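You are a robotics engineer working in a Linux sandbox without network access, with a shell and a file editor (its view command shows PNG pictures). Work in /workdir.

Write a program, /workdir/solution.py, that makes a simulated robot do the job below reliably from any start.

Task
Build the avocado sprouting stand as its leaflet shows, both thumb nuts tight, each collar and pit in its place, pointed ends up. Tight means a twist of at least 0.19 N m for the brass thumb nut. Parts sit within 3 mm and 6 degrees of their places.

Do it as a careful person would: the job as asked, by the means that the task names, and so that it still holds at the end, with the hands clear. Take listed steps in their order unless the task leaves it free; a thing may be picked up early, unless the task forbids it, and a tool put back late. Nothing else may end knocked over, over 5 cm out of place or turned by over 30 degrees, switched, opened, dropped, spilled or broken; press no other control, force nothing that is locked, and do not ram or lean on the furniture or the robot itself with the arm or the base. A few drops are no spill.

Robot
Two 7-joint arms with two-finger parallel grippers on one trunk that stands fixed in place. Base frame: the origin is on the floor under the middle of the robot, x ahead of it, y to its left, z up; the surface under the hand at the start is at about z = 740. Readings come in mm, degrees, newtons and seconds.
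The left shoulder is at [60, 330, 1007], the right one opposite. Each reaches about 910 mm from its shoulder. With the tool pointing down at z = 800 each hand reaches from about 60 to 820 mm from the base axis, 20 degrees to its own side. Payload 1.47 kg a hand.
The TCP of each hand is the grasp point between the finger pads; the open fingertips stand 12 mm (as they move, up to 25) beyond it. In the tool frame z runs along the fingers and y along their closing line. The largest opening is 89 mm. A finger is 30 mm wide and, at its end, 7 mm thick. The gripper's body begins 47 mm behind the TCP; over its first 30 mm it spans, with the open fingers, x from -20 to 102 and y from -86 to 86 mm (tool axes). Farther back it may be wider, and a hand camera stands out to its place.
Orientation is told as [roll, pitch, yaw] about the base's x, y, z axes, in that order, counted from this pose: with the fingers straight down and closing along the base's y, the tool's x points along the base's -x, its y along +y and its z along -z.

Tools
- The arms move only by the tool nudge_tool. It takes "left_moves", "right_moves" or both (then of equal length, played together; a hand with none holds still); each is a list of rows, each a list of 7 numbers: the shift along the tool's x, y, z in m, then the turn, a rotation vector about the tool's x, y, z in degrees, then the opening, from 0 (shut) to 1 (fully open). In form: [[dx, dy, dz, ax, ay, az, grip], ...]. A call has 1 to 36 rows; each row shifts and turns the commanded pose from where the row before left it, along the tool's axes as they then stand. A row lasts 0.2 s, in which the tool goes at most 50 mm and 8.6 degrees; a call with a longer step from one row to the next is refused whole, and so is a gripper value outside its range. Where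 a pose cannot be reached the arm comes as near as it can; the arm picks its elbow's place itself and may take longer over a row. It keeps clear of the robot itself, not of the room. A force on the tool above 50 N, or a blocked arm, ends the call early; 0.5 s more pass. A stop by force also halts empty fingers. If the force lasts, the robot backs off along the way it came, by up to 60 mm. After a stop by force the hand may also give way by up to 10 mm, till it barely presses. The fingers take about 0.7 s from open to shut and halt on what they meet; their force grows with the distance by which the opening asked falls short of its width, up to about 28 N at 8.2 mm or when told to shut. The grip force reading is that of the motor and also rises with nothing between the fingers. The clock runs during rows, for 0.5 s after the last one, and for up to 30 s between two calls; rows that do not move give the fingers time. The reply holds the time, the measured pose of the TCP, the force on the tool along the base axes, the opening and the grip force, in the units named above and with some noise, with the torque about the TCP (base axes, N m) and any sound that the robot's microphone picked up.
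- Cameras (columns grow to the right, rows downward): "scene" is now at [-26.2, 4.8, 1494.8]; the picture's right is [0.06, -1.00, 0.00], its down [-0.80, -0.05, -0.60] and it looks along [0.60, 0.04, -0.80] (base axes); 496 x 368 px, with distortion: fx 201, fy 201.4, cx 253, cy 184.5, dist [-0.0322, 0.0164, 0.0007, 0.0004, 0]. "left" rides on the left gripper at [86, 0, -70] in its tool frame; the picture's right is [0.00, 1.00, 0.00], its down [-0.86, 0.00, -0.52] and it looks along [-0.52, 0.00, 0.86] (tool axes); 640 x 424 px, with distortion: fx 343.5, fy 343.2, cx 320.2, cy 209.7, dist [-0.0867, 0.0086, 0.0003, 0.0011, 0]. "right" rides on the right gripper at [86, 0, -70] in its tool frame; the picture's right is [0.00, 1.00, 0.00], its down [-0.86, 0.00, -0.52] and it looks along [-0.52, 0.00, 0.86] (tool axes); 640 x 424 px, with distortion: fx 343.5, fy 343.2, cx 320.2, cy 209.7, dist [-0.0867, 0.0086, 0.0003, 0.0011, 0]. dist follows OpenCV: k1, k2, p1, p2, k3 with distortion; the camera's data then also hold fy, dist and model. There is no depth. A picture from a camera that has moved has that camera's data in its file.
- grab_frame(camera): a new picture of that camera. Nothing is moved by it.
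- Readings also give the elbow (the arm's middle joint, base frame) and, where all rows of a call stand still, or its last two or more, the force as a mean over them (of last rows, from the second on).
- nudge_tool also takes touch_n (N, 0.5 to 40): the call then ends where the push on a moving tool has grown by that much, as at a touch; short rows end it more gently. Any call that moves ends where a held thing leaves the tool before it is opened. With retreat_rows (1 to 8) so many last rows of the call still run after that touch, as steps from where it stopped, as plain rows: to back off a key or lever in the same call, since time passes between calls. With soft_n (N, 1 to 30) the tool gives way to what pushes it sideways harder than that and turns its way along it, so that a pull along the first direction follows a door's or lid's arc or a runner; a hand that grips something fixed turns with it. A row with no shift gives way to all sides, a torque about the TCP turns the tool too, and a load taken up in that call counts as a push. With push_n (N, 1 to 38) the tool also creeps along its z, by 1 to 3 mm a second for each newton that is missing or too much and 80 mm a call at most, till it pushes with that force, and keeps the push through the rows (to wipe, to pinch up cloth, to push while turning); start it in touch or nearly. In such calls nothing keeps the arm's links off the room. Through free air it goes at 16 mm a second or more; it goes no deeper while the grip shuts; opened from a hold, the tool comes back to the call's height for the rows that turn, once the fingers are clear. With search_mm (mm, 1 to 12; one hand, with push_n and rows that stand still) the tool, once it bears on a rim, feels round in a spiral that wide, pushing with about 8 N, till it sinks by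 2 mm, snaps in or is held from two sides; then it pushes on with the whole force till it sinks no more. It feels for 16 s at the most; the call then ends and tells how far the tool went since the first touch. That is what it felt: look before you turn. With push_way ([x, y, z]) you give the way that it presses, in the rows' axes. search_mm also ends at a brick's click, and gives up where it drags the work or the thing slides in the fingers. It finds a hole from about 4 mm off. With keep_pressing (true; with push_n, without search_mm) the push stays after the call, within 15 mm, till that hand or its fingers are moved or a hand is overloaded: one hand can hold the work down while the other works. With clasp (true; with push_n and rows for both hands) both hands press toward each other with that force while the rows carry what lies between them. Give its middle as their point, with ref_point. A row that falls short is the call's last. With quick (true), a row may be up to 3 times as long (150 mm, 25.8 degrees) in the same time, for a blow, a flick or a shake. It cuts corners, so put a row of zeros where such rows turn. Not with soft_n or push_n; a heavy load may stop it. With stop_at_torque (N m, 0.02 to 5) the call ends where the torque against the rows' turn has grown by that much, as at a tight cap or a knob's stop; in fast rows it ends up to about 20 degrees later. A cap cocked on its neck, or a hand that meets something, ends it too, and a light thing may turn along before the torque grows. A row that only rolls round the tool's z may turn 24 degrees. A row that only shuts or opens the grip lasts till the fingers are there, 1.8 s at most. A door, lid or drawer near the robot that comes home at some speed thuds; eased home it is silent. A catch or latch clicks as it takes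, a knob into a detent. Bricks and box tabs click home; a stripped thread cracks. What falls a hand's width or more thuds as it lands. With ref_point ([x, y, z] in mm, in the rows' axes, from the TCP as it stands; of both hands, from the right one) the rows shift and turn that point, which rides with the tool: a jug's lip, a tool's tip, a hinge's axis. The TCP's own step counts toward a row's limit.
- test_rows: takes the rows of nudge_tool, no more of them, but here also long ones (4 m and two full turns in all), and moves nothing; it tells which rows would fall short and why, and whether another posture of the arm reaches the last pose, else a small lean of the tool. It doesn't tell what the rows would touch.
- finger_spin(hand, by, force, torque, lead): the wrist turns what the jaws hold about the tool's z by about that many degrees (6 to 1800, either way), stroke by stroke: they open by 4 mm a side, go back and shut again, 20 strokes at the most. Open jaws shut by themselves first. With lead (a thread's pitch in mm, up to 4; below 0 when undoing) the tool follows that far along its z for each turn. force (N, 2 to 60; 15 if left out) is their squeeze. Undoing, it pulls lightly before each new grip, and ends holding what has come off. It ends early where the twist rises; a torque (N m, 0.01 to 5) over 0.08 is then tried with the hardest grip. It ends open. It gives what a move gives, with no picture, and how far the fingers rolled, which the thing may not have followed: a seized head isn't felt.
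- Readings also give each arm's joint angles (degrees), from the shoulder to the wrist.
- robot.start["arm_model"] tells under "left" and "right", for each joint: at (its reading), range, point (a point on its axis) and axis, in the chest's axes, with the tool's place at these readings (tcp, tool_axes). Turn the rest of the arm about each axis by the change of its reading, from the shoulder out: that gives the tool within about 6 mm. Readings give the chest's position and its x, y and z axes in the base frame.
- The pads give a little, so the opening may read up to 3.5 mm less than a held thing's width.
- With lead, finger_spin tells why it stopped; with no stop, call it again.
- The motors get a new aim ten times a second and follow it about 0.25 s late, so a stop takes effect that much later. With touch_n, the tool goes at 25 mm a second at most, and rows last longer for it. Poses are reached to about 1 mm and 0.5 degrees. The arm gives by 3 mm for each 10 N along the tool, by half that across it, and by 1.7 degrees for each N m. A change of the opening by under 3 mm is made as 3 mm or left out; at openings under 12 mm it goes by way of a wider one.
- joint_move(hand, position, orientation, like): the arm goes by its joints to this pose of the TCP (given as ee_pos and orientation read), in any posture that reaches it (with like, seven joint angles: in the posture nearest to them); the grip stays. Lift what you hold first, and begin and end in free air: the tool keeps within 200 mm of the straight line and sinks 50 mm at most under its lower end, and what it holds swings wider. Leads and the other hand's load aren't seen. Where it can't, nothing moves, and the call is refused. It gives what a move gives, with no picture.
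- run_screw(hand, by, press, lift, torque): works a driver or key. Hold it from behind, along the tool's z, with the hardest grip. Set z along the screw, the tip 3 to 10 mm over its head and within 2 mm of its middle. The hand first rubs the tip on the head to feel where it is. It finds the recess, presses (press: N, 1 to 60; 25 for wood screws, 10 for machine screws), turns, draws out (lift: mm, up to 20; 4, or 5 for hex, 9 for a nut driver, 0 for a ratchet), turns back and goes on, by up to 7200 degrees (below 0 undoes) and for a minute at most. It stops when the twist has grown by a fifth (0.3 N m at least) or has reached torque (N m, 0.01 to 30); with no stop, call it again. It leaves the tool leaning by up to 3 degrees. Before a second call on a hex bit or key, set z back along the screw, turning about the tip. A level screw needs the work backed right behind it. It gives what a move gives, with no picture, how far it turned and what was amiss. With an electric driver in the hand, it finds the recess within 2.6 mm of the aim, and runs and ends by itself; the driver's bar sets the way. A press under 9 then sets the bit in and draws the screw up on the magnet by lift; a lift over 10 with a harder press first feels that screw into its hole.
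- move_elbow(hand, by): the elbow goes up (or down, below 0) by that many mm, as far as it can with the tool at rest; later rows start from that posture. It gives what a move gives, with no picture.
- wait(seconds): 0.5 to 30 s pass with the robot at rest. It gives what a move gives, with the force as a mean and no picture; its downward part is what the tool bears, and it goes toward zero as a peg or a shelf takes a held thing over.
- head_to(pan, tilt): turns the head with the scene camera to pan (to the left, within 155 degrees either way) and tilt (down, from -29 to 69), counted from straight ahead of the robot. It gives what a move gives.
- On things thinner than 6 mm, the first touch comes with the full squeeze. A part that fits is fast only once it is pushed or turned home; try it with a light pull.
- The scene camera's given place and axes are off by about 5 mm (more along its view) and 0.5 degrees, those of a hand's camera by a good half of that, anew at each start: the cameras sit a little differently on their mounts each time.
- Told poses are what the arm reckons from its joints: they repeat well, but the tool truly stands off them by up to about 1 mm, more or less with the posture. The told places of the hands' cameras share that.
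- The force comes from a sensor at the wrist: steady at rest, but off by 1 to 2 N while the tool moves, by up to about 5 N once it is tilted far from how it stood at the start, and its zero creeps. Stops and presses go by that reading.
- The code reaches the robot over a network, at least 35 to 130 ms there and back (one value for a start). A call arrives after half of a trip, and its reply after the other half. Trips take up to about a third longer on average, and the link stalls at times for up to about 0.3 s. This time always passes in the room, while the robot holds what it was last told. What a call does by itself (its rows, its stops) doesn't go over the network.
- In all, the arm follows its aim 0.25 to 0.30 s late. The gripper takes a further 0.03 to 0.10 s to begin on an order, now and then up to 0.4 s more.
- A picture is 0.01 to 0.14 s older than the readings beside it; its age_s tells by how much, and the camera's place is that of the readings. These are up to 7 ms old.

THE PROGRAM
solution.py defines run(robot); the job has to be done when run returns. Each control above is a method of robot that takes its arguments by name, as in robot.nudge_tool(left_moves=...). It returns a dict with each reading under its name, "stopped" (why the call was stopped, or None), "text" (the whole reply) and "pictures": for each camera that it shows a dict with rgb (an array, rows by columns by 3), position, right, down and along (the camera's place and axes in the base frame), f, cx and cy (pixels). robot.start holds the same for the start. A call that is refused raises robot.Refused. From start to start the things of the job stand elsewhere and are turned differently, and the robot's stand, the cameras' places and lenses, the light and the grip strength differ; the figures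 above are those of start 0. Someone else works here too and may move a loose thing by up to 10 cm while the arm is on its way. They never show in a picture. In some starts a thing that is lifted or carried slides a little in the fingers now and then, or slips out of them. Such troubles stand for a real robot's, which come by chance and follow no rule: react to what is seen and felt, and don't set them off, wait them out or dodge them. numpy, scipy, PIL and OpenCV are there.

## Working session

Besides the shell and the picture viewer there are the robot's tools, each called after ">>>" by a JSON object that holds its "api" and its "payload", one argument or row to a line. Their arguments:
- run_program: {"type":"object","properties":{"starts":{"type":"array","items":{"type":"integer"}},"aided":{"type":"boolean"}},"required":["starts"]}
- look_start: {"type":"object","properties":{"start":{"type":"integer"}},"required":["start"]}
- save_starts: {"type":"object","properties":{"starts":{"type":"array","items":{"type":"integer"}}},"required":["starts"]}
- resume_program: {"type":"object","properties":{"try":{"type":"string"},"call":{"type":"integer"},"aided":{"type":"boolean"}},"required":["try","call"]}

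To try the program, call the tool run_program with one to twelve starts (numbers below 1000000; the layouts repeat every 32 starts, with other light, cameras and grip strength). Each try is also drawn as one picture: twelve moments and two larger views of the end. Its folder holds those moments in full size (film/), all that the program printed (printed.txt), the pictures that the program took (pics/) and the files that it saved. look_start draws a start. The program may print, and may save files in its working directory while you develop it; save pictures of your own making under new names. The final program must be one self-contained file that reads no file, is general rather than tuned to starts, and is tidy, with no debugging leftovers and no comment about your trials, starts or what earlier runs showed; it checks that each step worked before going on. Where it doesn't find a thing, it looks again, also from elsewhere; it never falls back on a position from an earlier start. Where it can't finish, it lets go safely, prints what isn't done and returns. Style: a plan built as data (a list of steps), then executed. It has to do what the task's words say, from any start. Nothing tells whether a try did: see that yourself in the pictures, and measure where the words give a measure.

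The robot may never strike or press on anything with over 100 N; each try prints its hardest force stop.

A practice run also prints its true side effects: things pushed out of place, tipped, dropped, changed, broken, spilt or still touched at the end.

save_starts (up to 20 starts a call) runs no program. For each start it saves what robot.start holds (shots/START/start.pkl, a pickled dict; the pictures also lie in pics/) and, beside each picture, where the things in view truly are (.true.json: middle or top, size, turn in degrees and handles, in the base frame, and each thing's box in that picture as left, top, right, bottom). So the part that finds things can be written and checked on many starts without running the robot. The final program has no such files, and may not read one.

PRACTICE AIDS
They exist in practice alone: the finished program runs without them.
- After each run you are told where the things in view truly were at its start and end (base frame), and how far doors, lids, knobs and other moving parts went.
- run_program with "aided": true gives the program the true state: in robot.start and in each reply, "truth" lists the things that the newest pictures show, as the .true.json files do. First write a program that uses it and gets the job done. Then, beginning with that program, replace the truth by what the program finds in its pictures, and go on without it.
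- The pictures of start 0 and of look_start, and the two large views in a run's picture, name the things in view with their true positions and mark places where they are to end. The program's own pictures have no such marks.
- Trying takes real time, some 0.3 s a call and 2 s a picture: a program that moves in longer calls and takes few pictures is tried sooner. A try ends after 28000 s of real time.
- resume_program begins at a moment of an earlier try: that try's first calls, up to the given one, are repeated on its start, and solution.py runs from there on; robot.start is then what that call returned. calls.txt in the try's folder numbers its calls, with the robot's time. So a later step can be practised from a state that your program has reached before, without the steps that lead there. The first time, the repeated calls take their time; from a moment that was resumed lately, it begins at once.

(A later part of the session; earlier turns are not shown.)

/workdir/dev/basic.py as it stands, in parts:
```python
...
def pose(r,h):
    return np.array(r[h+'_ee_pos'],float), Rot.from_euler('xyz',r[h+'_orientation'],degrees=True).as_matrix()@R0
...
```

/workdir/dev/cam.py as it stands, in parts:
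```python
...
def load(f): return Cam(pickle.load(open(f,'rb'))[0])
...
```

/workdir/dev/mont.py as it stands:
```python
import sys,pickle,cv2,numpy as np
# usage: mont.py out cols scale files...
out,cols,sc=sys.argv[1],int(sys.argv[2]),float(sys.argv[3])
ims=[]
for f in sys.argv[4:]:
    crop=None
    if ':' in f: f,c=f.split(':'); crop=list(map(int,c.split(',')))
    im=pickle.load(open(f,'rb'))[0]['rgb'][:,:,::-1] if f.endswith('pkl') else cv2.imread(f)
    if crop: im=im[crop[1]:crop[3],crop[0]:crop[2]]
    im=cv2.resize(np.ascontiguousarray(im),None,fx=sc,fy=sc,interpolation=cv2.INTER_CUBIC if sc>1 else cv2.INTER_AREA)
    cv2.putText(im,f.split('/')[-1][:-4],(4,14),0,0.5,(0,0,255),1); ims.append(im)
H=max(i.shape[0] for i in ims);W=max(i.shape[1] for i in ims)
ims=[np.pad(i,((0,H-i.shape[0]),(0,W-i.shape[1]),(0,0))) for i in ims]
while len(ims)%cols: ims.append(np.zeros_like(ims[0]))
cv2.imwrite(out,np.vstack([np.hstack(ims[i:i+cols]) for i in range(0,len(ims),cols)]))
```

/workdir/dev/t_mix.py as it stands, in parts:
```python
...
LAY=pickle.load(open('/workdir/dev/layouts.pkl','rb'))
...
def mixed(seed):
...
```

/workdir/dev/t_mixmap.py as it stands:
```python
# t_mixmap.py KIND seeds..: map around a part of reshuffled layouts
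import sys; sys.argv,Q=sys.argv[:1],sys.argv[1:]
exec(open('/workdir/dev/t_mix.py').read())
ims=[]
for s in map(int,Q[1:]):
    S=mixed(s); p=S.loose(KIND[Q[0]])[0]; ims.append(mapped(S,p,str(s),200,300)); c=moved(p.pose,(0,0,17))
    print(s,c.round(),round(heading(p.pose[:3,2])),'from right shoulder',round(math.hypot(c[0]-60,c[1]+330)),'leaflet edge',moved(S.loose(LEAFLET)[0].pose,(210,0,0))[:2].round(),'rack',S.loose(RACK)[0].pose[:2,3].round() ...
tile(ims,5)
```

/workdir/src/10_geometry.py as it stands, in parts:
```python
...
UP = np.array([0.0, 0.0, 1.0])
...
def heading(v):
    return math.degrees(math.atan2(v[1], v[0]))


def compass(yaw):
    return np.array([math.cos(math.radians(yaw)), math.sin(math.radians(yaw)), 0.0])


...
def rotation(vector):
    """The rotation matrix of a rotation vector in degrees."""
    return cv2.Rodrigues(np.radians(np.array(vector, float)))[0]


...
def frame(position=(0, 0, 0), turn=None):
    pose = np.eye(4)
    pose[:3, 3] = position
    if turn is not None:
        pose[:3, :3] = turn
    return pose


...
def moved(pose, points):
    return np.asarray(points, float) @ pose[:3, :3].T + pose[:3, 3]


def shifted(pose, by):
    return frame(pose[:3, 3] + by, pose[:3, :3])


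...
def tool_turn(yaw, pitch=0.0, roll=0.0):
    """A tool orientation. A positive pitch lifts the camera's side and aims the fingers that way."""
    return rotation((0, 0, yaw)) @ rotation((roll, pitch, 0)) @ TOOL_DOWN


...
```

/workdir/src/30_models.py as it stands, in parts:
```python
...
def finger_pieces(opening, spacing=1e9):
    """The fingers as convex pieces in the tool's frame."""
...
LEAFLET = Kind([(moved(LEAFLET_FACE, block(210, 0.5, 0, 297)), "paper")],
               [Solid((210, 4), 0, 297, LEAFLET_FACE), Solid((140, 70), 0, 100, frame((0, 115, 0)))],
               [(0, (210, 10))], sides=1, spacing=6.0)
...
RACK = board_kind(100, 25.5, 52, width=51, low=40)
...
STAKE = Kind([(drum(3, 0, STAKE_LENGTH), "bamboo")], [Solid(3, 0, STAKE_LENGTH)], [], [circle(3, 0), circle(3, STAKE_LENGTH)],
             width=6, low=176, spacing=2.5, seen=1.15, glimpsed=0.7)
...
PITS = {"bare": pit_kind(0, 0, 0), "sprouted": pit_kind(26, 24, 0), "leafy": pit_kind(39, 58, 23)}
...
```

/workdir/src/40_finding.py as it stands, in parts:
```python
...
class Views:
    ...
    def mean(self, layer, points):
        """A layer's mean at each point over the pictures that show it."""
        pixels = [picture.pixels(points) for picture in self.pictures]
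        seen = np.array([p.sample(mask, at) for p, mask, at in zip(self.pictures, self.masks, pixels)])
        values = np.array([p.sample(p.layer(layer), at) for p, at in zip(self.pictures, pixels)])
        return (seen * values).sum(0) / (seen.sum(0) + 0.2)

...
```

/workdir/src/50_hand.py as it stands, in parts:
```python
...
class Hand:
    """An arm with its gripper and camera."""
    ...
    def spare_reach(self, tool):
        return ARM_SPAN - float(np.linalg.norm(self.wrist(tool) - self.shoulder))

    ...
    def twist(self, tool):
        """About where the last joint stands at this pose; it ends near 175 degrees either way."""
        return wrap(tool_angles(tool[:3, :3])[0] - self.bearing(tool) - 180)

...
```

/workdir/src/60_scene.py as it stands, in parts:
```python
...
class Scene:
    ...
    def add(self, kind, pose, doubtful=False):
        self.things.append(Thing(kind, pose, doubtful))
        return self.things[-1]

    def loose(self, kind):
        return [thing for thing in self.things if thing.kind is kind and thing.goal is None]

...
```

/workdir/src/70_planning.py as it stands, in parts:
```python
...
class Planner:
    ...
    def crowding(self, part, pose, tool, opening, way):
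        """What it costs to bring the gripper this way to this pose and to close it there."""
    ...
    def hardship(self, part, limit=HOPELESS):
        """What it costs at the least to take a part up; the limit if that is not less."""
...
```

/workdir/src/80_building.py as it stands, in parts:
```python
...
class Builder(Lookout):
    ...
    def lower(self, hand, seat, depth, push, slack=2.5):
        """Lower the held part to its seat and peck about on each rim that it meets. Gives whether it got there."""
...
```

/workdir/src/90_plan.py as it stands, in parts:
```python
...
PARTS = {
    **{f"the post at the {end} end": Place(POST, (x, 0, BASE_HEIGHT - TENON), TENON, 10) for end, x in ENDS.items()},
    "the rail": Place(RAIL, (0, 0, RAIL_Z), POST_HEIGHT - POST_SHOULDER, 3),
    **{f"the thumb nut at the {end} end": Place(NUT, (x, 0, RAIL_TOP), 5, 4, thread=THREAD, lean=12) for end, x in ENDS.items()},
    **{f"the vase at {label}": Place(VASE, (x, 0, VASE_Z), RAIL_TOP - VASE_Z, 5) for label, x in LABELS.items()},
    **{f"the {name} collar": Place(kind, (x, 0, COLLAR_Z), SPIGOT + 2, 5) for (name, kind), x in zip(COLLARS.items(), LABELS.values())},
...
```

View /workdir/pics/m.png

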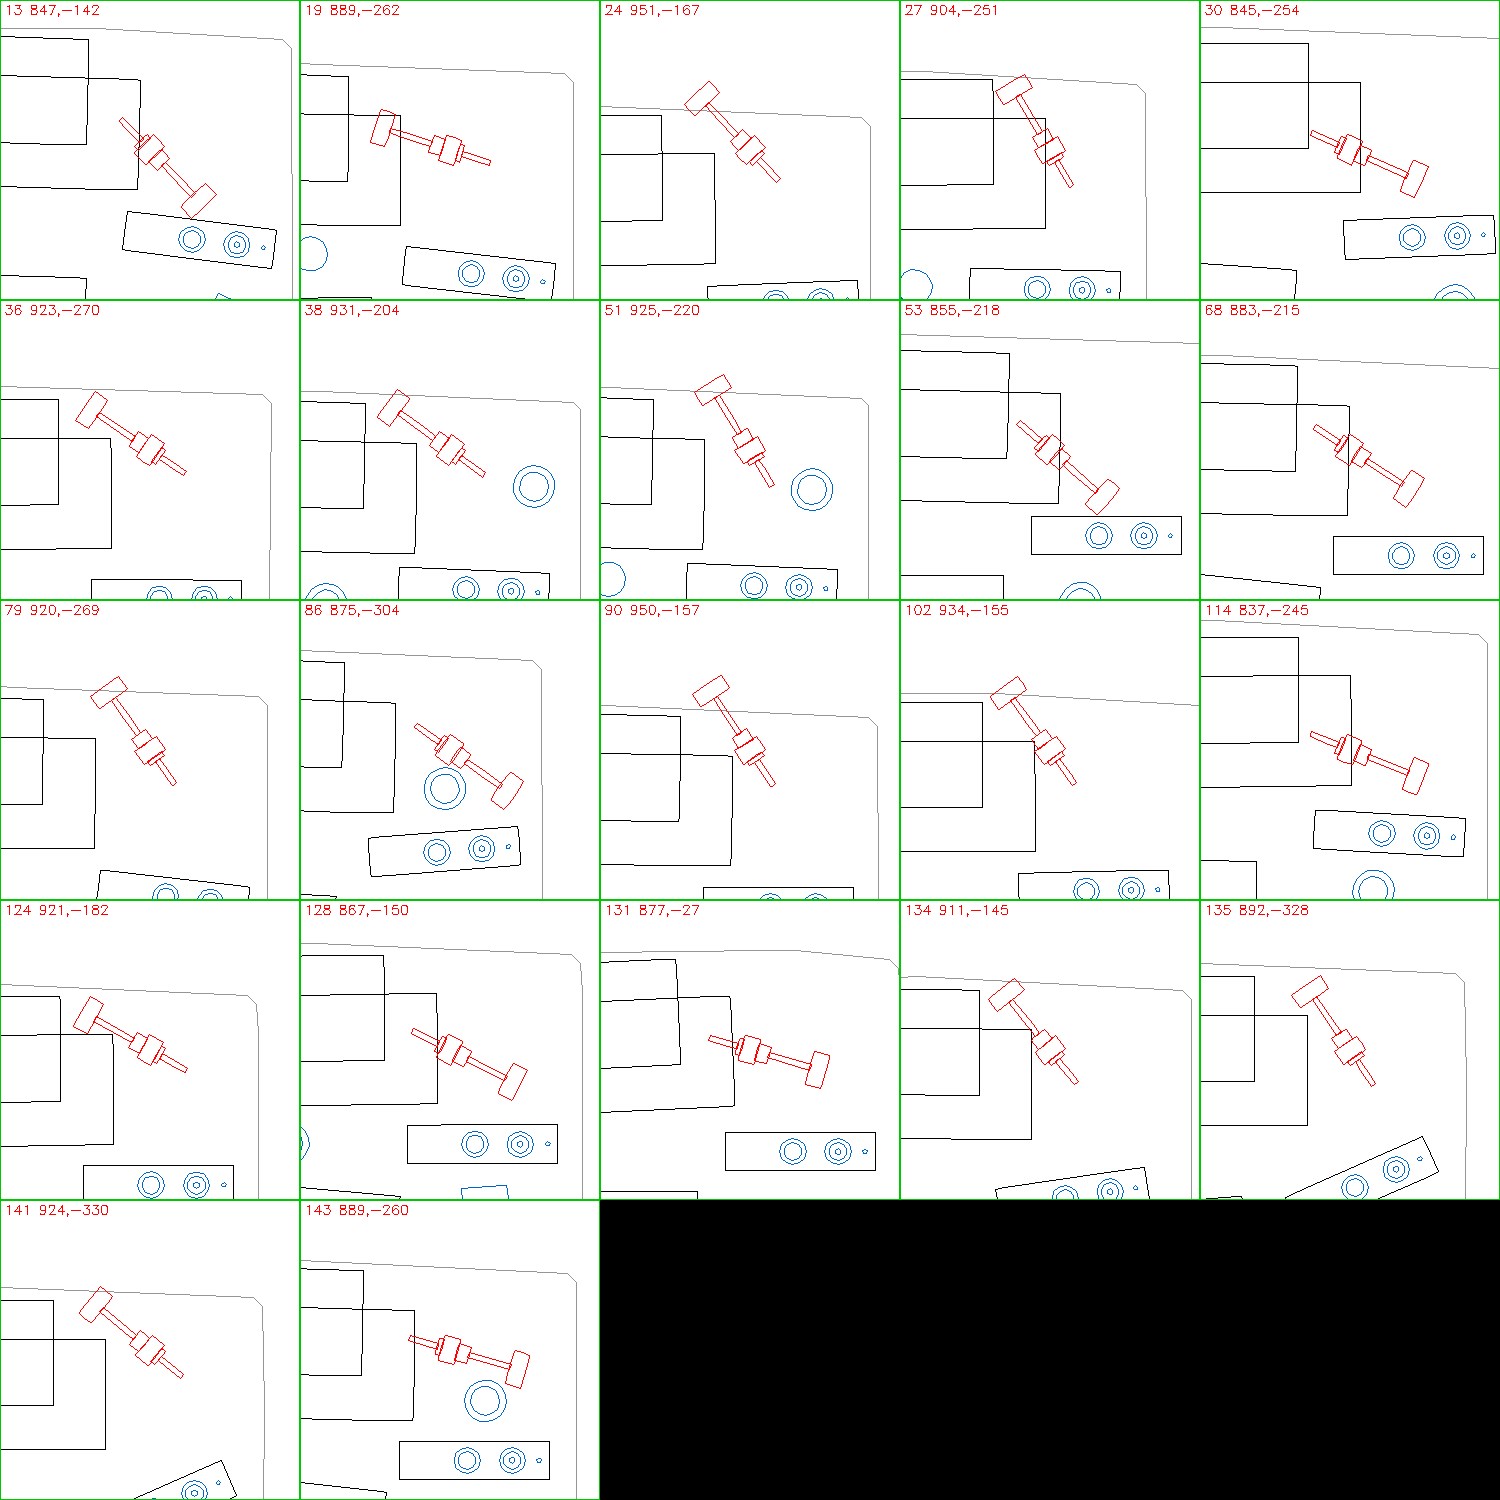

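```bash
cd /workdir; python - <<'P'
import json,glob,collections
c=collections.Counter(); ex={}
for f in glob.glob('/workdir/shots/*/pics/*.true.json'):
    for t in json.load(open(f))['things']: c[t['name']]+=1; ex[t['name']]=t
print(c.most_common(60))
for n in ex:
    if 'leaf' in n.lower() or 'sheet' in n or 'manual' in n or 'rack' in n: print(ex[n])
P
sed -n 95,207p src/30_models.py; export OMP_NUM_THREADS=1; python dev/t_mixmap.py RAIL 61 121 && cp pics/m.png pics/m1.png && python dev/t_mixmap.py white 20 && python dev/mont.py pics/m2.png 1 1 pics/m1.png pics/m.png
```

```text
[('glass vase', 288), ('stand post', 192), ('brass thumb nut', 192), ('sprouting stand base', 96), ('vase rail', 96), ('white pit collar', 96), ('bare avocado pit', 96), ('teal pit collar', 96), ('sprouted avocado pit', 96), ('yellow pit collar', 96), ('leafy avocado pit', 96), ('bamboo stake', 96)]
{'name': 'leafy avocado pit', 'centre': [750.0, -36.0, 755.0], 'size': [40.0, 35.0, 158.0], 'yaw': 13.0, 'tilt': 93, 'foot_top_z': [725.0, 785.0], 'box': [26, 233, 150, 271]}
        self.solids = [*solids, *foliage]
        self.width, self.low, self.sides, self.spacing = width, low, sides, spacing
        self.seen, self.glimpsed = seen, glimpsed
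        self.layer = layer or pieces[0][1]
        self.height = max(points[:, 2].max() for points, _ in pieces)
        self.core, self.cloud = (np.vstack([solid.cloud() for solid in group]) for group in (solids, self.solids))
        self.middle = PIT_BELLY if self.layer == "pit" else (pieces[0][0][:, 2].min() + pieces[0][0][:, 2].max()) / 2

    @property
    def stands(self):
        """Whether it stands safely on the bare table."""
        return self.layer != "pit" and self.height < 3 * self.width

    def rest(self, posture):
        """Its pose on a level, with its middle over the origin: upright, on its side and pointing along x, or upside down."""
        return frame(((0, 0, 0), (-self.middle, 0, self.width / 2), (0, 0, self.height))[posture], rotation((0, 90 * posture, 0)))

    def settled(self, pose):
        """The pose in which it rests on the table if it nearly does so at this one; else this pose."""
        posture, middle = posture_of(pose), moved(pose, (0, 0, self.middle))
        rest = flat(*middle[:2], TABLE, heading(pose[:, 2 * (posture == 1)])) @ self.rest(posture)
        near = angle_between(pose[:3, 2], rest[:3, 2]) < 8 and -8 < middle[2] - moved(rest, (0, 0, self.middle))[2] < 3
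        return rest if near and self.layer != "pit" and posture else pose

    def reversed(self, pose):
        """The pose with the thing turned end for end in the same room."""
        return pose @ frame((0, 0, 2 * self.middle), rotation((0, 180, 0)))

    def shape(self, pose):
        return [moved(pose, points) for points, _ in self.pieces]

    def outline(self, picture, pose):
        edges = outline_edges(picture, pose, self.pieces, self.spacing)
        eye = moved(inverse(pose), picture.eye)
        for corners in self.rims:
            if eye[2] > corners[0, 2] + 15:
                edges.append(loop_edges(corners, "dark", 1.0, 1.5 if len(corners) == 4 else 0.0))
        for radius, low, high, centre in self.bores:
            bore = loop_edges(ring(radius, high, centre, 48), self.layer, 4.0, inward=False)
            wall_in_view = np.sum((bore.points[:, :2] - centre) * (eye - bore.points)[:, :2], 1) < 0
            bore.points[wall_in_view, 2] = low
            through = bore.points + (eye - bore.points) * ((low + high - 2 * bore.points[:, 2:]) / (eye[2] - bore.points[:, 2:]))
            edges.append(bore.where(np.linalg.norm(through[:, :2] - centre, axis=1) < radius))
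        return edges

    def all_edges(self, picture, pose):
        """Its outline, with the creases and rims that it does not hide itself."""
        edges, eye = self.outline(picture, pose), moved(inverse(pose), picture.eye)
        for line in self.lines:
            sight = line.points + np.geomspace(2, 120, 16)[:, None, None] * unit(eye - line.points)
            depths = np.min([solid.distances(sight.reshape(-1, 3), np.eye(4)) for solid in self.solids], 0)
            edges.append(line.where((depths.reshape(sight.shape[:2]) > -0.5).all(0) | (self.layer == "glass")))
        return edges


def collar_kind(colour):
    return Kind([(drum(28, SPIGOT, COLLAR_HEIGHT), colour), (drum(19.5, 0, SPIGOT), None)],
                [Solid(28, SPIGOT, COLLAR_HEIGHT), Solid(19.5, 0, SPIGOT)], [(15, 27)],
                [circle(28, COLLAR_HEIGHT), circle(28, SPIGOT), circle(22, COLLAR_HEIGHT), circle(19.5, 0), circle(11, 0)],
                width=56, low=3.5)


def pit_kind(root, stem, leaves):
    """Root and shoot grow crooked, so only their nearer halves count as its outline."""
    pieces = [(np.vstack([ring(radius, z, count=24) for z, radius in PIT_PROFILE]), "pit")]
    solids = [Solid(12, 0, 6), Solid(17.5, 6, 27), Solid(12, 27, 43)]
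    if stem:
        pieces += [(drum(2, -root / 2, 0), "root"), (drum(1.8, 43, 43 + stem / 2), "stem"),
                   (drum(2, -root, -root / 2), None), (drum(1.8, 43 + stem / 2, 43 + stem), None)]
        solids += [Solid(4, -root, 0), Solid(4, 43, 43 + stem)]
    if leaves:
        pieces.append((drum(leaves / 2, 43 + stem, 58 + stem), None))
    return Kind(pieces, solids, [(PIT_BELLY, 16)], width=35, foliage=[Solid(leaves, 43 + stem, 63 + stem)] if leaves else [])


def board_kind(half_x, half_y, height, layer="pine", circles=(), **more):
    return Kind([(block(half_x, half_y, 0, height), layer)], [Solid((half_x, half_y), 0, height)], [(height, (half_x, half_y))],
                creases(half_x, half_y, 0, height) + [circle(radius, height, centre) for radius, centre in circles],
                **{"sides": 2, "spacing": 3.0, **more})


VASE_HOLES = [(BORE, (x, 0)) for x in (-VASE_X, 0, VASE_X)]
LEAFLET_FACE = frame((0, -10, 0), rotation((-28, 0, 0)))
LEAFLET = Kind([(moved(LEAFLET_FACE, block(210, 0.5, 0, 297)), "paper")],
               [Solid((210, 4), 0, 297, LEAFLET_FACE), Solid((140, 70), 0, 100, frame((0, 115, 0)))],
               [(0, (210, 10))], sides=1, spacing=6.0)
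REST = board_kind(141, 39, 6)
REST.solids += [Solid((5, 39), 6, 17.5, frame((x, 0, 0))) for x in (-110, 110)]
HOLDER = board_kind(48, 20, 20, width=40, low=8)
RACK = board_kind(100, 25.5, 52, width=51, low=40)
BASE = board_kind(147, 42, BASE_HEIGHT, "walnut", VASE_HOLES, width=84, low=3, sides=1,
                  rims=[rectangle(7.25, 7.25, BASE_HEIGHT, (x, 0)) for x in (-POST_X, POST_X)]
                  + [ring(3.5, BASE_HEIGHT, STAKE_SPOT, 16)])
RAIL = board_kind(145, 30, RAIL_THICKNESS, "walnut", VASE_HOLES + [(3.5, at) for at in (STAKE_SPOT, (-POST_X, 0), (POST_X, 0))],
                  width=60, low=1.5, sides=1, bores=[(radius, 0, RAIL_THICKNESS, centre) for radius, centre in VASE_HOLES])
STAND = Kind([*BASE.pieces, (block(145, 30, RAIL_Z, RAIL_TOP), "walnut")], [*BASE.solids, Solid((145, 30), RAIL_Z, RAIL_TOP)],
             BASE.slices, BASE.lines + [Edges(line.points + RAIL_Z * UP, line.tangents, "any") for line in RAIL.lines[:-2]],
             bores=[(radius, RAIL_Z, RAIL_TOP, centre) for radius, centre in VASE_HOLES],
             width=62, low=RAIL_Z - 3, sides=1, spacing=3.0)
STAND_ROOM = Solid((147, 36), 0, RAIL_TOP)
POST = Kind([(block(9.8, 9.8, TENON, POST_SHOULDER), "dark"), (block(6.8, 6.8, 1, TENON), "any"),
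             (drum(3, POST_SHOULDER, POST_HEIGHT), "any")],
            [Solid((7, 7), 0, TENON), Solid((10, 10), TENON, POST_SHOULDER), Solid(3, POST_SHOULDER, POST_HEIGHT)],
            [(30, 10), (50, 10), (68, 10)], creases(9.8, 9.8, TENON, POST_SHOULDER), width=20, low=48, sides=4, layer="walnut")
NUT = Kind([(np.vstack([drum(12, 3.8, 14.6), ring(11, 16)]), "brass"), (drum(7.3, 0, 4), None)], [Solid(12, 3.8, 16), Solid(7.3, 0, 4)],
           [(12, 12)], [circle(11, 16), circle(3.5, 0)], width=24, low=3.5)
VASE = Kind([(drum(23, 0, VASE_HEIGHT), "glass")], [Solid(23, 0, VASE_HEIGHT)], [(5, 22), (50, 22), (97, 22)],
            [circle(23, VASE_HEIGHT)], width=46, low=78, spacing=2.5)
STAKE = Kind([(drum(3, 0, STAKE_LENGTH), "bamboo")], [Solid(3, 0, STAKE_LENGTH)], [], [circle(3, 0), circle(3, STAKE_LENGTH)],
             width=6, low=176, spacing=2.5, seen=1.15, glimpsed=0.7)
COLLARS = {colour: collar_kind(colour) for colour in ("white", "teal", "yellow")}
PITS = {"bare": pit_kind(0, 0, 0), "sprouted": pit_kind(26, 24, 0), "leafy": pit_kind(39, 58, 23)}
STOCK = {POST: 2, RAIL: 1, NUT: 2, VASE: 3, STAKE: 1, **dict.fromkeys([*COLLARS.values(), *PITS.values()], 1)}
61 [397. 127. 760.] -176 from right shoulder 568 leaflet edge [ 813. -135.] rack [ 746. -214.]
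121 [438.  26. 761.] 168 from right shoulder 519 leaflet edge [ 805. -167.] rack [ 743. -261.]
20 [ 829. -219.  758.] 81 from right shoulder 777 leaflet edge [ 805. -167.] rack [ 743. -261.]
```

View /workdir/pics/m2.png

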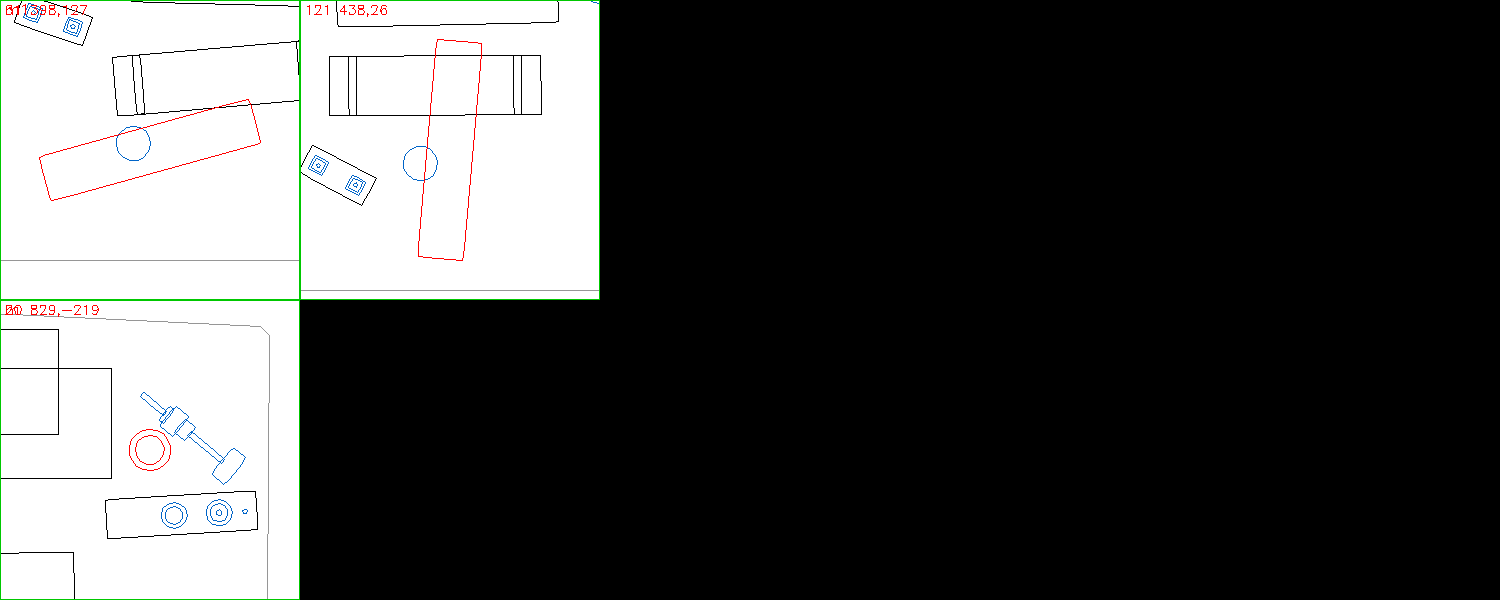

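```bash
cd /workdir && python - <<'P'
import pickle,glob,collections,random
c=collections.Counter(); ex={}
fs=[f for r in ('017','018','019','024') for f in glob.glob(f'/workdir/runs/{r}*/p[0-9]*.pkl')]
random.seed(1); random.shuffle(fs); print(len(fs))
for f in fs[:900]:
    try: t=pickle.load(open(f,'rb')).get('truth')
    except Exception: continue
    t=t['things'] if isinstance(t,dict) else t or []
    for x in t: c[x['name']]+=1; ex[x['name']]=x
print(c.most_common(80))
for n in ex:
    if any(k in n.lower() for k in('leaflet','sheet','manual','rack','rest','easel','instr','card')): print(ex[n])
P
cat src/50_hand.py; sed -n 1,60p src/30_models.py
```

```text
6166
[('glass vase', 2640), ('stand post', 1800), ('brass thumb nut', 1771), ('sprouting stand base', 900), ('vase rail', 900), ('yellow pit collar', 900), ('teal pit collar', 890), ('leafy avocado pit', 890), ('white pit collar', 884), ('bare avocado pit', 845), ('sprouted avocado pit', 781), ('bamboo stake', 494), ('rail rest', 238), ('post holder', 119), ('salsa jar', 104), ('pit holder', 85), ('sprouting stand leaflet', 47), ('chile can', 45), ('pulp control ring', 26), ('lime cone', 15), ('brown carton left bottom flap', 9), ('pulp basket', 5), ('seasoning box', 2), ('brown carton left wall', 2)]
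{'name': 'rail rest', 'centre': [526.0, 40.0, 749.0], 'size': [300.0, 80.0, 18.0], 'yaw': -90.0, 'tilt': 0, 'foot_top_z': [740.0, 758.0]}
{'name': 'sprouting stand leaflet', 'centre': [885.0, -39.0, 873.0], 'size': [420.0, 193.0, 265.0], 'yaw': -90.0, 'tilt': 0, 'foot_top_z': [740.0, 1005.0]}
# ---------------------------------------------------------------- one arm


class Hand:
    """An arm with its gripper and camera."""

    def __init__(self, link, name, side):
        self.link, self.name, self.side = link, name, side
        self.shoulder = np.array([60.0, 330.0 * side, 1007.0])
        self.mount = np.zeros(9)
        self.rest = frame((412, 330 * side, 1046), tool_turn(180, 31))
        self.parking = frame((340, 470 * side, 1070), tool_turn(180 + 20 * side, 15))
        self.meeting = frame((470, 0, 1060), tool_turn(90 * side, 90))
        self.seats = []
        self.aim = self.pose
        self.asked = FULL_OPENING
        self.part = None
        self.hold = None
        self.first_sight = None
        self.origin = None
        self.strained = False
        self.way_out = None

    def reading(self, name):
        return self.link.reply[f"{self.name}_{name}"]

    @property
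    def told(self):
        turn = Rotation.from_euler("xyz", self.reading("orientation"), degrees=True).as_matrix()
        return frame(self.reading("ee_pos"), turn @ TOOL_DOWN)

    @property
    def pose(self):
        return shifted(self.told, self.mount[6:])

    @property
    def opening(self):
        return float(self.reading("gripper_width"))

    @property
    def force(self):
        return np.array(self.reading("ft_force"), float)

    @property
    def joints(self):
        return np.array(self.reading("joint angles"), float)

    def pad(self):
        """The middle between the pads in the tool's frame, with y across them and z as far down as may be."""
        down = unit(-self.pose[2, :3] * (1, 0, 1))
        return frame((0, 0, finger_reach(self.opening) - 10), np.array([np.cross((0, 1, 0), down), (0, 1, 0), down]).T)

    def cramped(self):
        """Whether the elbow has wandered so far that a joint may run out of travel."""
        sideways = abs(np.prod(np.sin(np.radians(self.joints[1:3]))))
        return self.strained or sideways > 0.45 or bool((np.abs(self.joints[[0, 2, 4]]) > (100, 100, 60)).any())

    def wrist(self, tool):
        flange = tool[:3, 3] - WRIST_BACK * tool[:3, 2]
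        inward = unit((self.shoulder - flange) * (1, 1, 0))
        lean = tool[:3, 2] - UP
        return flange + WRIST_ASIDE * (inward - lean * (inward @ tool[:3, 2]) / max(1 - tool[2, 2], 0.1))

    def forearm(self, tool):
        """The wrist's pose, with x along the forearm as flat as that may lie."""
        wrist = self.wrist(tool)
        way = self.shoulder + 130 * UP - wrist
        return flat(*wrist, heading(way)) @ frame(turn=swing((1, 0, 0), (np.linalg.norm(way[:2]), 0, way[2])))

    def spare_reach(self, tool):
        return ARM_SPAN - float(np.linalg.norm(self.wrist(tool) - self.shoulder))

    def bearing(self, tool):
        return heading(tool[:3, 3] - WRIST_BACK * tool[:3, 2] - self.shoulder)

    def twist(self, tool):
        """About where the last joint stands at this pose; it ends near 175 degrees either way."""
        return wrap(tool_angles(tool[:3, :3])[0] - self.bearing(tool) - 180)

    def within_reach(self, tool, spare=8.0):
        """The pose, drawn toward the shoulder as far as the arm's length demands."""
        for _ in range(4):
            lack = spare - self.spare_reach(tool)
            if lack <= 0.2:
                break
            tool = shifted(tool, 1.05 * lack * unit((self.shoulder - self.wrist(tool)) * (1, 1, 0)))
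        return tool

    def clear_of_shoulder(self, tool):
        outward = (tool[:3, 3] - WRIST_BACK * tool[:3, 2] - self.shoulder) * (1, 1, 0)
        return shifted(tool, max(0.0, 240 - np.linalg.norm(outward)) * unit(outward))

    def leg(self, start, end, stride):
        """Like line, but drawn in wherever the wrist would swing out of the arm's reach."""
        spare = min(15.0, self.spare_reach(start), self.spare_reach(end))
        return [self.within_reach(pose, spare) for pose in self.line(start, end, stride)]

    def through(self, corners, stride=42.0):
        legs = [self.leg(a, b, stride) for a, b in zip(corners, corners[1:]) if np.abs(a - b).max() > 1e-3]
        return sum(legs, []) or corners[-1:]

    def climb(self, pose, height, spare, inward=0.0):
        """Poses from this one up to a height: at first straight, then drawn in till the arm has so much reach to spare."""
        rise = height - pose[2, 3]
        shares = np.linspace(0, 1, math.ceil(rise / 38) + 1)[1:]
        return [pose] + [self.within_reach(shifted(pose, (-inward * share ** 2, 0, rise * share)), 3 + (spare - 3) * share ** 2)
                         for share in shares]

    def line(self, start, end, stride=45.0, count=None):
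        """Poses from start to end, turning the way that the last joint allows."""
        a, b = tool_angles(start[:3, :3]), tool_angles(end[:3, :3])
        around = self.twist(end) - self.twist(start) + wrap(self.bearing(end) - self.bearing(start))
        b[0] = a[0] + (wrap(b[0] - a[0]) if abs(wrap(b[0] - a[0])) < 20 else around)
        shift = end[:3, 3] - start[:3, 3]
        count = count or math.ceil(max(1, np.linalg.norm(shift) / stride, np.linalg.norm(b - a) / 8))
        return [frame(start[:3, 3] + shift * k, tool_turn(*(a + (b - a) * k))) for k in np.arange(1, count + 1) / count]

    def rows(self, path, start=None):
        rows, last = [], self.aim if start is None else start
        grip = float(np.clip(self.asked / FULL_OPENING, 0, 1))
        for pose in path:
            step = inverse(last) @ pose
            count = math.ceil(max(np.linalg.norm(step[:3, 3]) / 49, np.linalg.norm(rotation_vector(step[:3, :3])) / 8.5, 0.5))
            for k in range(1, count + 1):
                nearer = pose if k == count else last @ frame(step[:3, 3] / (count - k + 1),
                                                              rotation(rotation_vector(step[:3, :3]) / (count - k + 1)))
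                piece = inverse(last) @ nearer
                rows.append([*map(float, piece[:3, 3] / 1000), *map(float, rotation_vector(piece[:3, :3])), grip])
                last, step = nearer, inverse(nearer) @ pose
        return rows

    def play(self, path, **options):
        """Send the tool through the poses. Gives why it was stopped, or None."""
        rows = self.rows(path)
        for first in range(0, len(rows), 36):
            stopped = self.link.call("nudge_tool", **{f"{self.name}_moves": rows[first:first + 36]}, **options)["stopped"]
            if stopped:
                break
        way = unit((path[-1] - [self.aim, *path][-2])[:3, 3]) * bool(stopped)
        reached = shifted(path[-1], way * (way @ (self.pose - path[-1])[:3, 3]))
        miss = as_six(inverse(reached) @ self.pose)
        near = np.linalg.norm(miss[:3]) < 5 and np.linalg.norm(miss[3:]) < 2
        self.aim = reached @ offset(0.4 * miss) if near else self.pose
        return stopped

    def reset(self):
        """Go to the resting pose in a posture that leaves the wrist room to turn either way."""
        self.link.call("joint_move", hand=self.name, position=self.rest[:3, 3].tolist(), orientation=[0, 31, 180],
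                       like=[0, -50, 0, 155, 0, 44, 0])
        self.aim, self.strained = self.pose, False

    def move(self, goal, stride=45.0, **options):
        return self.play(self.line(self.aim, goal, stride), **options)

    def set_opening(self, width):
        self.asked = float(np.clip(width, 0, FULL_OPENING))
        self.link.call("nudge_tool", **{f"{self.name}_moves": self.rows([self.aim] * 2)})

    def picture(self):
        data = self.link.robot.grab_frame(camera=self.name)["pictures"][self.name]
        picture = Picture(data, self.mount, self.told, self.opening)
        self.seats.append(as_six(inverse(self.told) @ picture.told))
        picture.told_tool = picture.told @ inverse(offset(np.median(self.seats, 0)))
        if self.part:
            self.part.pose = picture.tool @ self.hold
        return picture


class Link:
    """The robot, with its latest readings."""

    def __init__(self, robot):
        self.robot = robot
        self.reply = robot.start

    def call(self, control, **arguments):
        try:
            self.reply = getattr(self.robot, control)(**arguments)
        except self.robot.Refused as refusal:
            raise Trouble(f"{control} was refused: {refusal}") from refusal
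        return self.reply
# ---------------------------------------------------------------- shapes


def finger_reach(opening):
    """How far the fingertips stand beyond the TCP; they swing forward on their links as they close."""
    return math.sqrt(55.0 ** 2 - (opening / 2 - 8.9) ** 2) - 30.0


def finger_pieces(opening, spacing=1e9):
    """The fingers as convex pieces in the tool's frame."""
    tip, inner = finger_reach(opening) - 1.5, opening / 2
    pieces = [lattice((-15, 15), (inner, inner + 7), (tip - 38, tip), spacing),
              lattice((-12, 12), (inner + 7, inner + 13), (tip - 40, tip - 10), spacing),
              lattice((-15, 15), (inner + 3, inner + 20), (tip - 54, tip - 35), spacing),
              lattice((-10, 10), (inner + 16, inner + 34), (tip - 66, tip - 44), 2 * spacing),
              lattice((-9, 9), (inner + 30, inner + 46), (tip - 84, tip - 56), 2 * spacing)]
    return pieces + [p * (1, -1, 1) for p in pieces]


def drum(radius, low, high, centre=(0.0, 0.0)):
    return np.vstack([ring(radius, low, centre), ring(radius, high, centre)])


def block(half_x, half_y, low, high, centre=(0.0, 0.0)):
    return np.vstack([rectangle(half_x, half_y, low, centre), rectangle(half_x, half_y, high, centre)])


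class Solid:
    """An upright cylinder (one half size) or box (two) that the grippers keep clear of."""

    def __init__(self, halves, low, high, seat=np.eye(4)):
        self.halves = np.atleast_1d(np.array(halves, float))
        self.half_height = (high - low) / 2
        self.seat = seat @ frame((0, 0, (low + high) / 2))
        self.corners = moved(self.seat, block(self.halves[0], self.halves[-1], -self.half_height, self.half_height))

    def distance(self, points, pose):
        return float(self.distances(points, pose).min())

    def distances(self, points, pose):
        """How far each point is from this solid; below zero if inside."""
        q = np.abs(moved(inverse(pose @ self.seat), points))
        sides = np.linalg.norm(q[:, :2], axis=1, keepdims=True) if len(self.halves) == 1 else q[:, :2]
        beyond = np.c_[sides - self.halves, q[:, 2] - self.half_height]
        return np.linalg.norm(np.maximum(beyond, 0), axis=1) + np.minimum(beyond.max(1), 0)

    def cloud(self, spacing=14):
        h = self.half_height
        if len(self.halves) == 2:
            return moved(self.seat, lattice(*[(-half, half) for half in self.halves], (-h, h), spacing))
        rings = [ring(self.halves[0], z, count=4 + int(self.halves[0] / 2)) for z in np.linspace(-h, h, 2 + int(h / 8))]
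        return moved(self.seat, np.vstack(rings))


FOREARM = Solid((150, 78), -48, 48, frame((100, 0, 0)))
GRIPPER_SOLIDS = {Solid((24.5, 52), -80, -47, frame((3.5, 0, 0))): 14, Solid((38, 52), -160, -80): 25,
                  Solid((12.5, 20), -120, -82, frame((-45.5, 0, 0))): 14, Solid((18, 16), -100, -62, frame((92, 0, 0))): 14,
                  Solid((18, 6), -122, -92, frame((56, 0, 0))): 16}
GRIPPER_BODY = np.vstack([solid.cloud(spacing) for solid, spacing in GRIPPER_SOLIDS.items()]
                         + [ring(46, z, count=12) for z in (-180, -210, -240, -270)])
```

```bash
cd /workdir && sed -n 60,80p src/30_models.py; grep -n "^def " src/10_geometry.py; grep -n -A8 "^def tool_turn\|^def tool_angles" src/10_geometry.py
cat > dev/t_corner.py <<'P'
import sys; sys.argv,Q=sys.argv[:1],sys.argv[1:]
exec(open('/workdir/dev/t_mix.py').read())
BADS=[-10,13,19,24,27,30,36,38,51,53,68,79,86,90,102,114,124,128,131,134,135,141,143]
def corner(s):
    if s<0:
        d=LAY[-s]; S=Scene(list(PARTS.values())); S.table=d['table']
        for n,v in d['things']:
            t=S.add(KIND[n],v['pose'])
            if n=='BASE': S.base=t
    else: S=mixed(s)
    for pl in S.places[:13]:
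        p=S.loose(pl.kind)[0]; p.pose=S.base.pose@pl.goal; p.goal=pl.goal
    return S,S.loose(PITS['leafy'])[0],Planner(S,[Hand(L0,'left',1),Hand(L0,'right',-1)])
def one(s):
    S,p,PL=corner(s); out=[]
    for t in S.loose(RACK)+S.loose(STAKE): S.things.remove(t)
    lf=S.loose(LEAFLET)[0]; P0=lf.pose
    for d in (0,40,100,400):
        lf.pose=shifted(P0,(0,d,0)); out.append(round(PL.hardship(p)))
    lf.pose=P0; h=PL.hands[1]; top=moved(p.pose,(0,0,17))+17.5*UP; res=[]
    for w in (0,88):
        tip=np.vstack([x for i,x in enumerate(finger_pieces(w)) if i%5==0]); best=(999,)
        for az in range(-90,91,15):
          for sl in (30,40,50,60,70):
            for roll in range(-120,121,15):
                R=tool_turn(180+az,0)@rotation((0,sl,0))@rotation((0,0,roll))
                if R[:2,2]@compass(az)[:2]<0: R=tool_turn(180+az,0)@rotation((0,-sl,0))@rotation((0,0,roll))
                z=(tip@R.T)[:,2]; c=tip[z<z.min()+.3].mean(0) if w==0 else tip[z.argmin()]
                T=frame(top-R@c,R); sp=h.spare_reach(shifted(T,8*UP))
                if sp>4 and abs(h.twist(T))<130:
                    c=PL.crowding(p,p.pose,T,w,-T[:3,2])+60/sp
                    if c<best[0]: best=(round(c),az,sl,roll,round(sp))
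        res.append(best)
    print(s,moved(p.pose,(0,0,17))[:2].round(),round(heading(p.pose[:3,2])),'leaflet moved 0/40/100/400:',out,'press',res,flush=True)
one.__module__='__main__'
if Q:
    import multiprocessing as mp
    with mp.Pool(2) as P: P.map(one,BADS,1)
P
export OMP_NUM_THREADS=1 OPENBLAS_NUM_THREADS=1; time python dev/t_corner.py go | sort -n
```

```text
                         + [ring(46, z, count=12) for z in (-180, -210, -240, -270)])


@functools.lru_cache(maxsize=None)
def gripper_cloud(opening):
    return np.vstack(finger_pieces(opening, 8) + [GRIPPER_BODY])


def creases(half_x, half_y, low, high):
    """The twelve edges of a box."""
    foot, top = rectangle(half_x, half_y, low), rectangle(half_x, half_y, high)
    return [loop_edges(foot, "any", 3.0), loop_edges(top, "any", 3.0)] + [
        loop_edges(np.array(ends), "any", 6.0) for ends in zip(foot, top)]


def circle(radius, z, centre=(0.0, 0.0)):
    return loop_edges(ring(radius, z, centre, 72 if radius > 8 else 24), "any", 5.0)


class Kind:
    """What a sort of thing looks like and how it is held.
14:def unit(v):
18:def wrap(angle, period=360.0):
22:def heading(v):
26:def compass(yaw):
30:def angle_between(a, b):
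34:def rotation(vector):
39:def rotation_vector(matrix):
43:def swing(a, b):
49:def frame(position=(0, 0, 0), turn=None):
57:def flat(x, y, z, yaw=0.0):
61:def offset(six):
66:def as_six(pose):
70:def inverse(pose):
74:def moved(pose, points):
78:def shifted(pose, by):
82:def gap(a, b):
87:def tilt(pose):
91:def posture_of(pose):
96:def tool_turn(yaw, pitch=0.0, roll=0.0):
101:def tool_angles(turn):
108:def ring(radius, z, centre=(0.0, 0.0), count=32):
113:def rectangle(half_x, half_y, z, centre=(0.0, 0.0)):
118:def lattice(xs, ys, zs, spacing=1e9):
96:def tool_turn(yaw, pitch=0.0, roll=0.0):
97-    """A tool orientation. A positive pitch lifts the camera's side and aims the fingers that way."""
98-    return rotation((0, 0, yaw)) @ rotation((roll, pitch, 0)) @ TOOL_DOWN
99-
100-
101:def tool_angles(turn):
102-    """The yaw, pitch and roll that tool_turn takes."""
103-    yaw = heading((swing(turn[:, 2], -UP) @ turn @ TOOL_DOWN)[:, 0])
104-    roll, pitch, _ = rotation_vector(rotation((0, 0, -yaw)) @ turn @ TOOL_DOWN)
105-    return np.array([yaw, pitch, roll])
106-
107-
108-def ring(radius, z, centre=(0.0, 0.0), count=32):
109-    a = np.arange(count) * 2 * np.pi / count
-10 [ 923. -191.] 48 leaflet moved 0/40/100/400: [170, 170, 170, 170] press [(3, 15, 60, 90, 24), (27, 15, 70, 105, 4)]
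13 [ 847. -142.] -136 leaflet moved 0/40/100/400: [170, 16, 16, 16] press [(1, 30, 50, 75, 68), (1, 0, 70, 90, 69)]
19 [ 889. -262.] 72 leaflet moved 0/40/100/400: [170, 170, 170, 170] press [(1, 15, 70, 120, 60), (1, 0, 50, -15, 40)]
24 [ 951. -167.] 43 leaflet moved 0/40/100/400: [170, 170, 170, 170] press [(999,), (999,)]
27 [ 904. -251.] 31 leaflet moved 0/40/100/400: [170, 170, 41, 41] press [(3, 30, 70, 75, 28), (6, 30, 70, 90, 14)]
30 [ 845. -254.] -114 leaflet moved 0/40/100/400: [170, 22, 14, 14] press [(999,), (999,)]
36 [ 923. -270.] 56 leaflet moved 0/40/100/400: [170, 170, 170, 170] press [(2, 15, 60, 120, 31), (5, 15, 70, 75, 11)]
38 [ 931. -204.] 53 leaflet moved 0/40/100/400: [170, 170, 170, 170] press [(3, 15, 60, 90, 18), (999,)]
51 [ 925. -220.] 32 leaflet moved 0/40/100/400: [170, 170, 170, 170] press [(2, 0, 60, 75, 26), (5, 0, 70, -15, 13)]
53 [ 855. -218.] -132 leaflet moved 0/40/100/400: [170, 49, 21, 21] press [(999,), (999,)]
68 [ 883. -215.] -123 leaflet moved 0/40/100/400: [170, 55, 55, 55] press [(11, 45, 70, -60, 38), (12, 45, 70, 120, 14)]
79 [ 920. -269.] 36 leaflet moved 0/40/100/400: [170, 170, 170, 170] press [(2, 15, 70, 120, 31), (3, 0, 70, -15, 21)]
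86 [ 875. -304.] -126 leaflet moved 0/40/100/400: [56, 56, 56, 56] press [(1, 30, 70, 105, 67), (1, 15, 70, -90, 63)]
90 [ 950. -157.] 33 leaflet moved 0/40/100/400: [170, 170, 170, 170] press [(999,), (999,)]
102 [ 934. -155.] 36 leaflet moved 0/40/100/400: [170, 170, 170, 170] press [(29, 15, 60, 90, 8), (999,)]
114 [ 837. -245.] -112 leaflet moved 0/40/100/400: [170, 10, 10, 10] press [(999,), (999,)]
124 [ 921. -182.] 61 leaflet moved 0/40/100/400: [170, 170, 170, 170] press [(2, 15, 60, 90, 24), (11, 15, 70, 105, 5)]
128 [ 867. -150.] -117 leaflet moved 0/40/100/400: [170, 53, 53, 53] press [(1, 15, 60, 75, 69), (1, 0, 70, 90, 53)]
131 [877. -27.] -106 leaflet moved 0/40/100/400: [170, 170, 170, 170] press [(2, 15, 60, -105, 27), (6, 15, 70, 90, 9)]
134 [ 911. -145.] 38 leaflet moved 0/40/100/400: [170, 170, 170, 170] press [(2, 15, 60, 75, 25), (8, 15, 70, 90, 7)]
135 [ 892. -328.] 34 leaflet moved 0/40/100/400: [70, 37, 37, 37] press [(1, 15, 60, 120, 62), (1, 0, 60, 75, 41)]
141 [ 924. -330.] 50 leaflet moved 0/40/100/400: [170, 170, 170, 170] press [(2, 15, 60, 120, 31), (4, 0, 70, 90, 15)]
143 [ 889. -260.] -106 leaflet moved 0/40/100/400: [170, 170, 170, 170] press [(1, 15, 70, 105, 60), (1, -15, 70, 90, 45)]
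real	0m49.920s
user	1m36.769s
sys	0m0.071s
```

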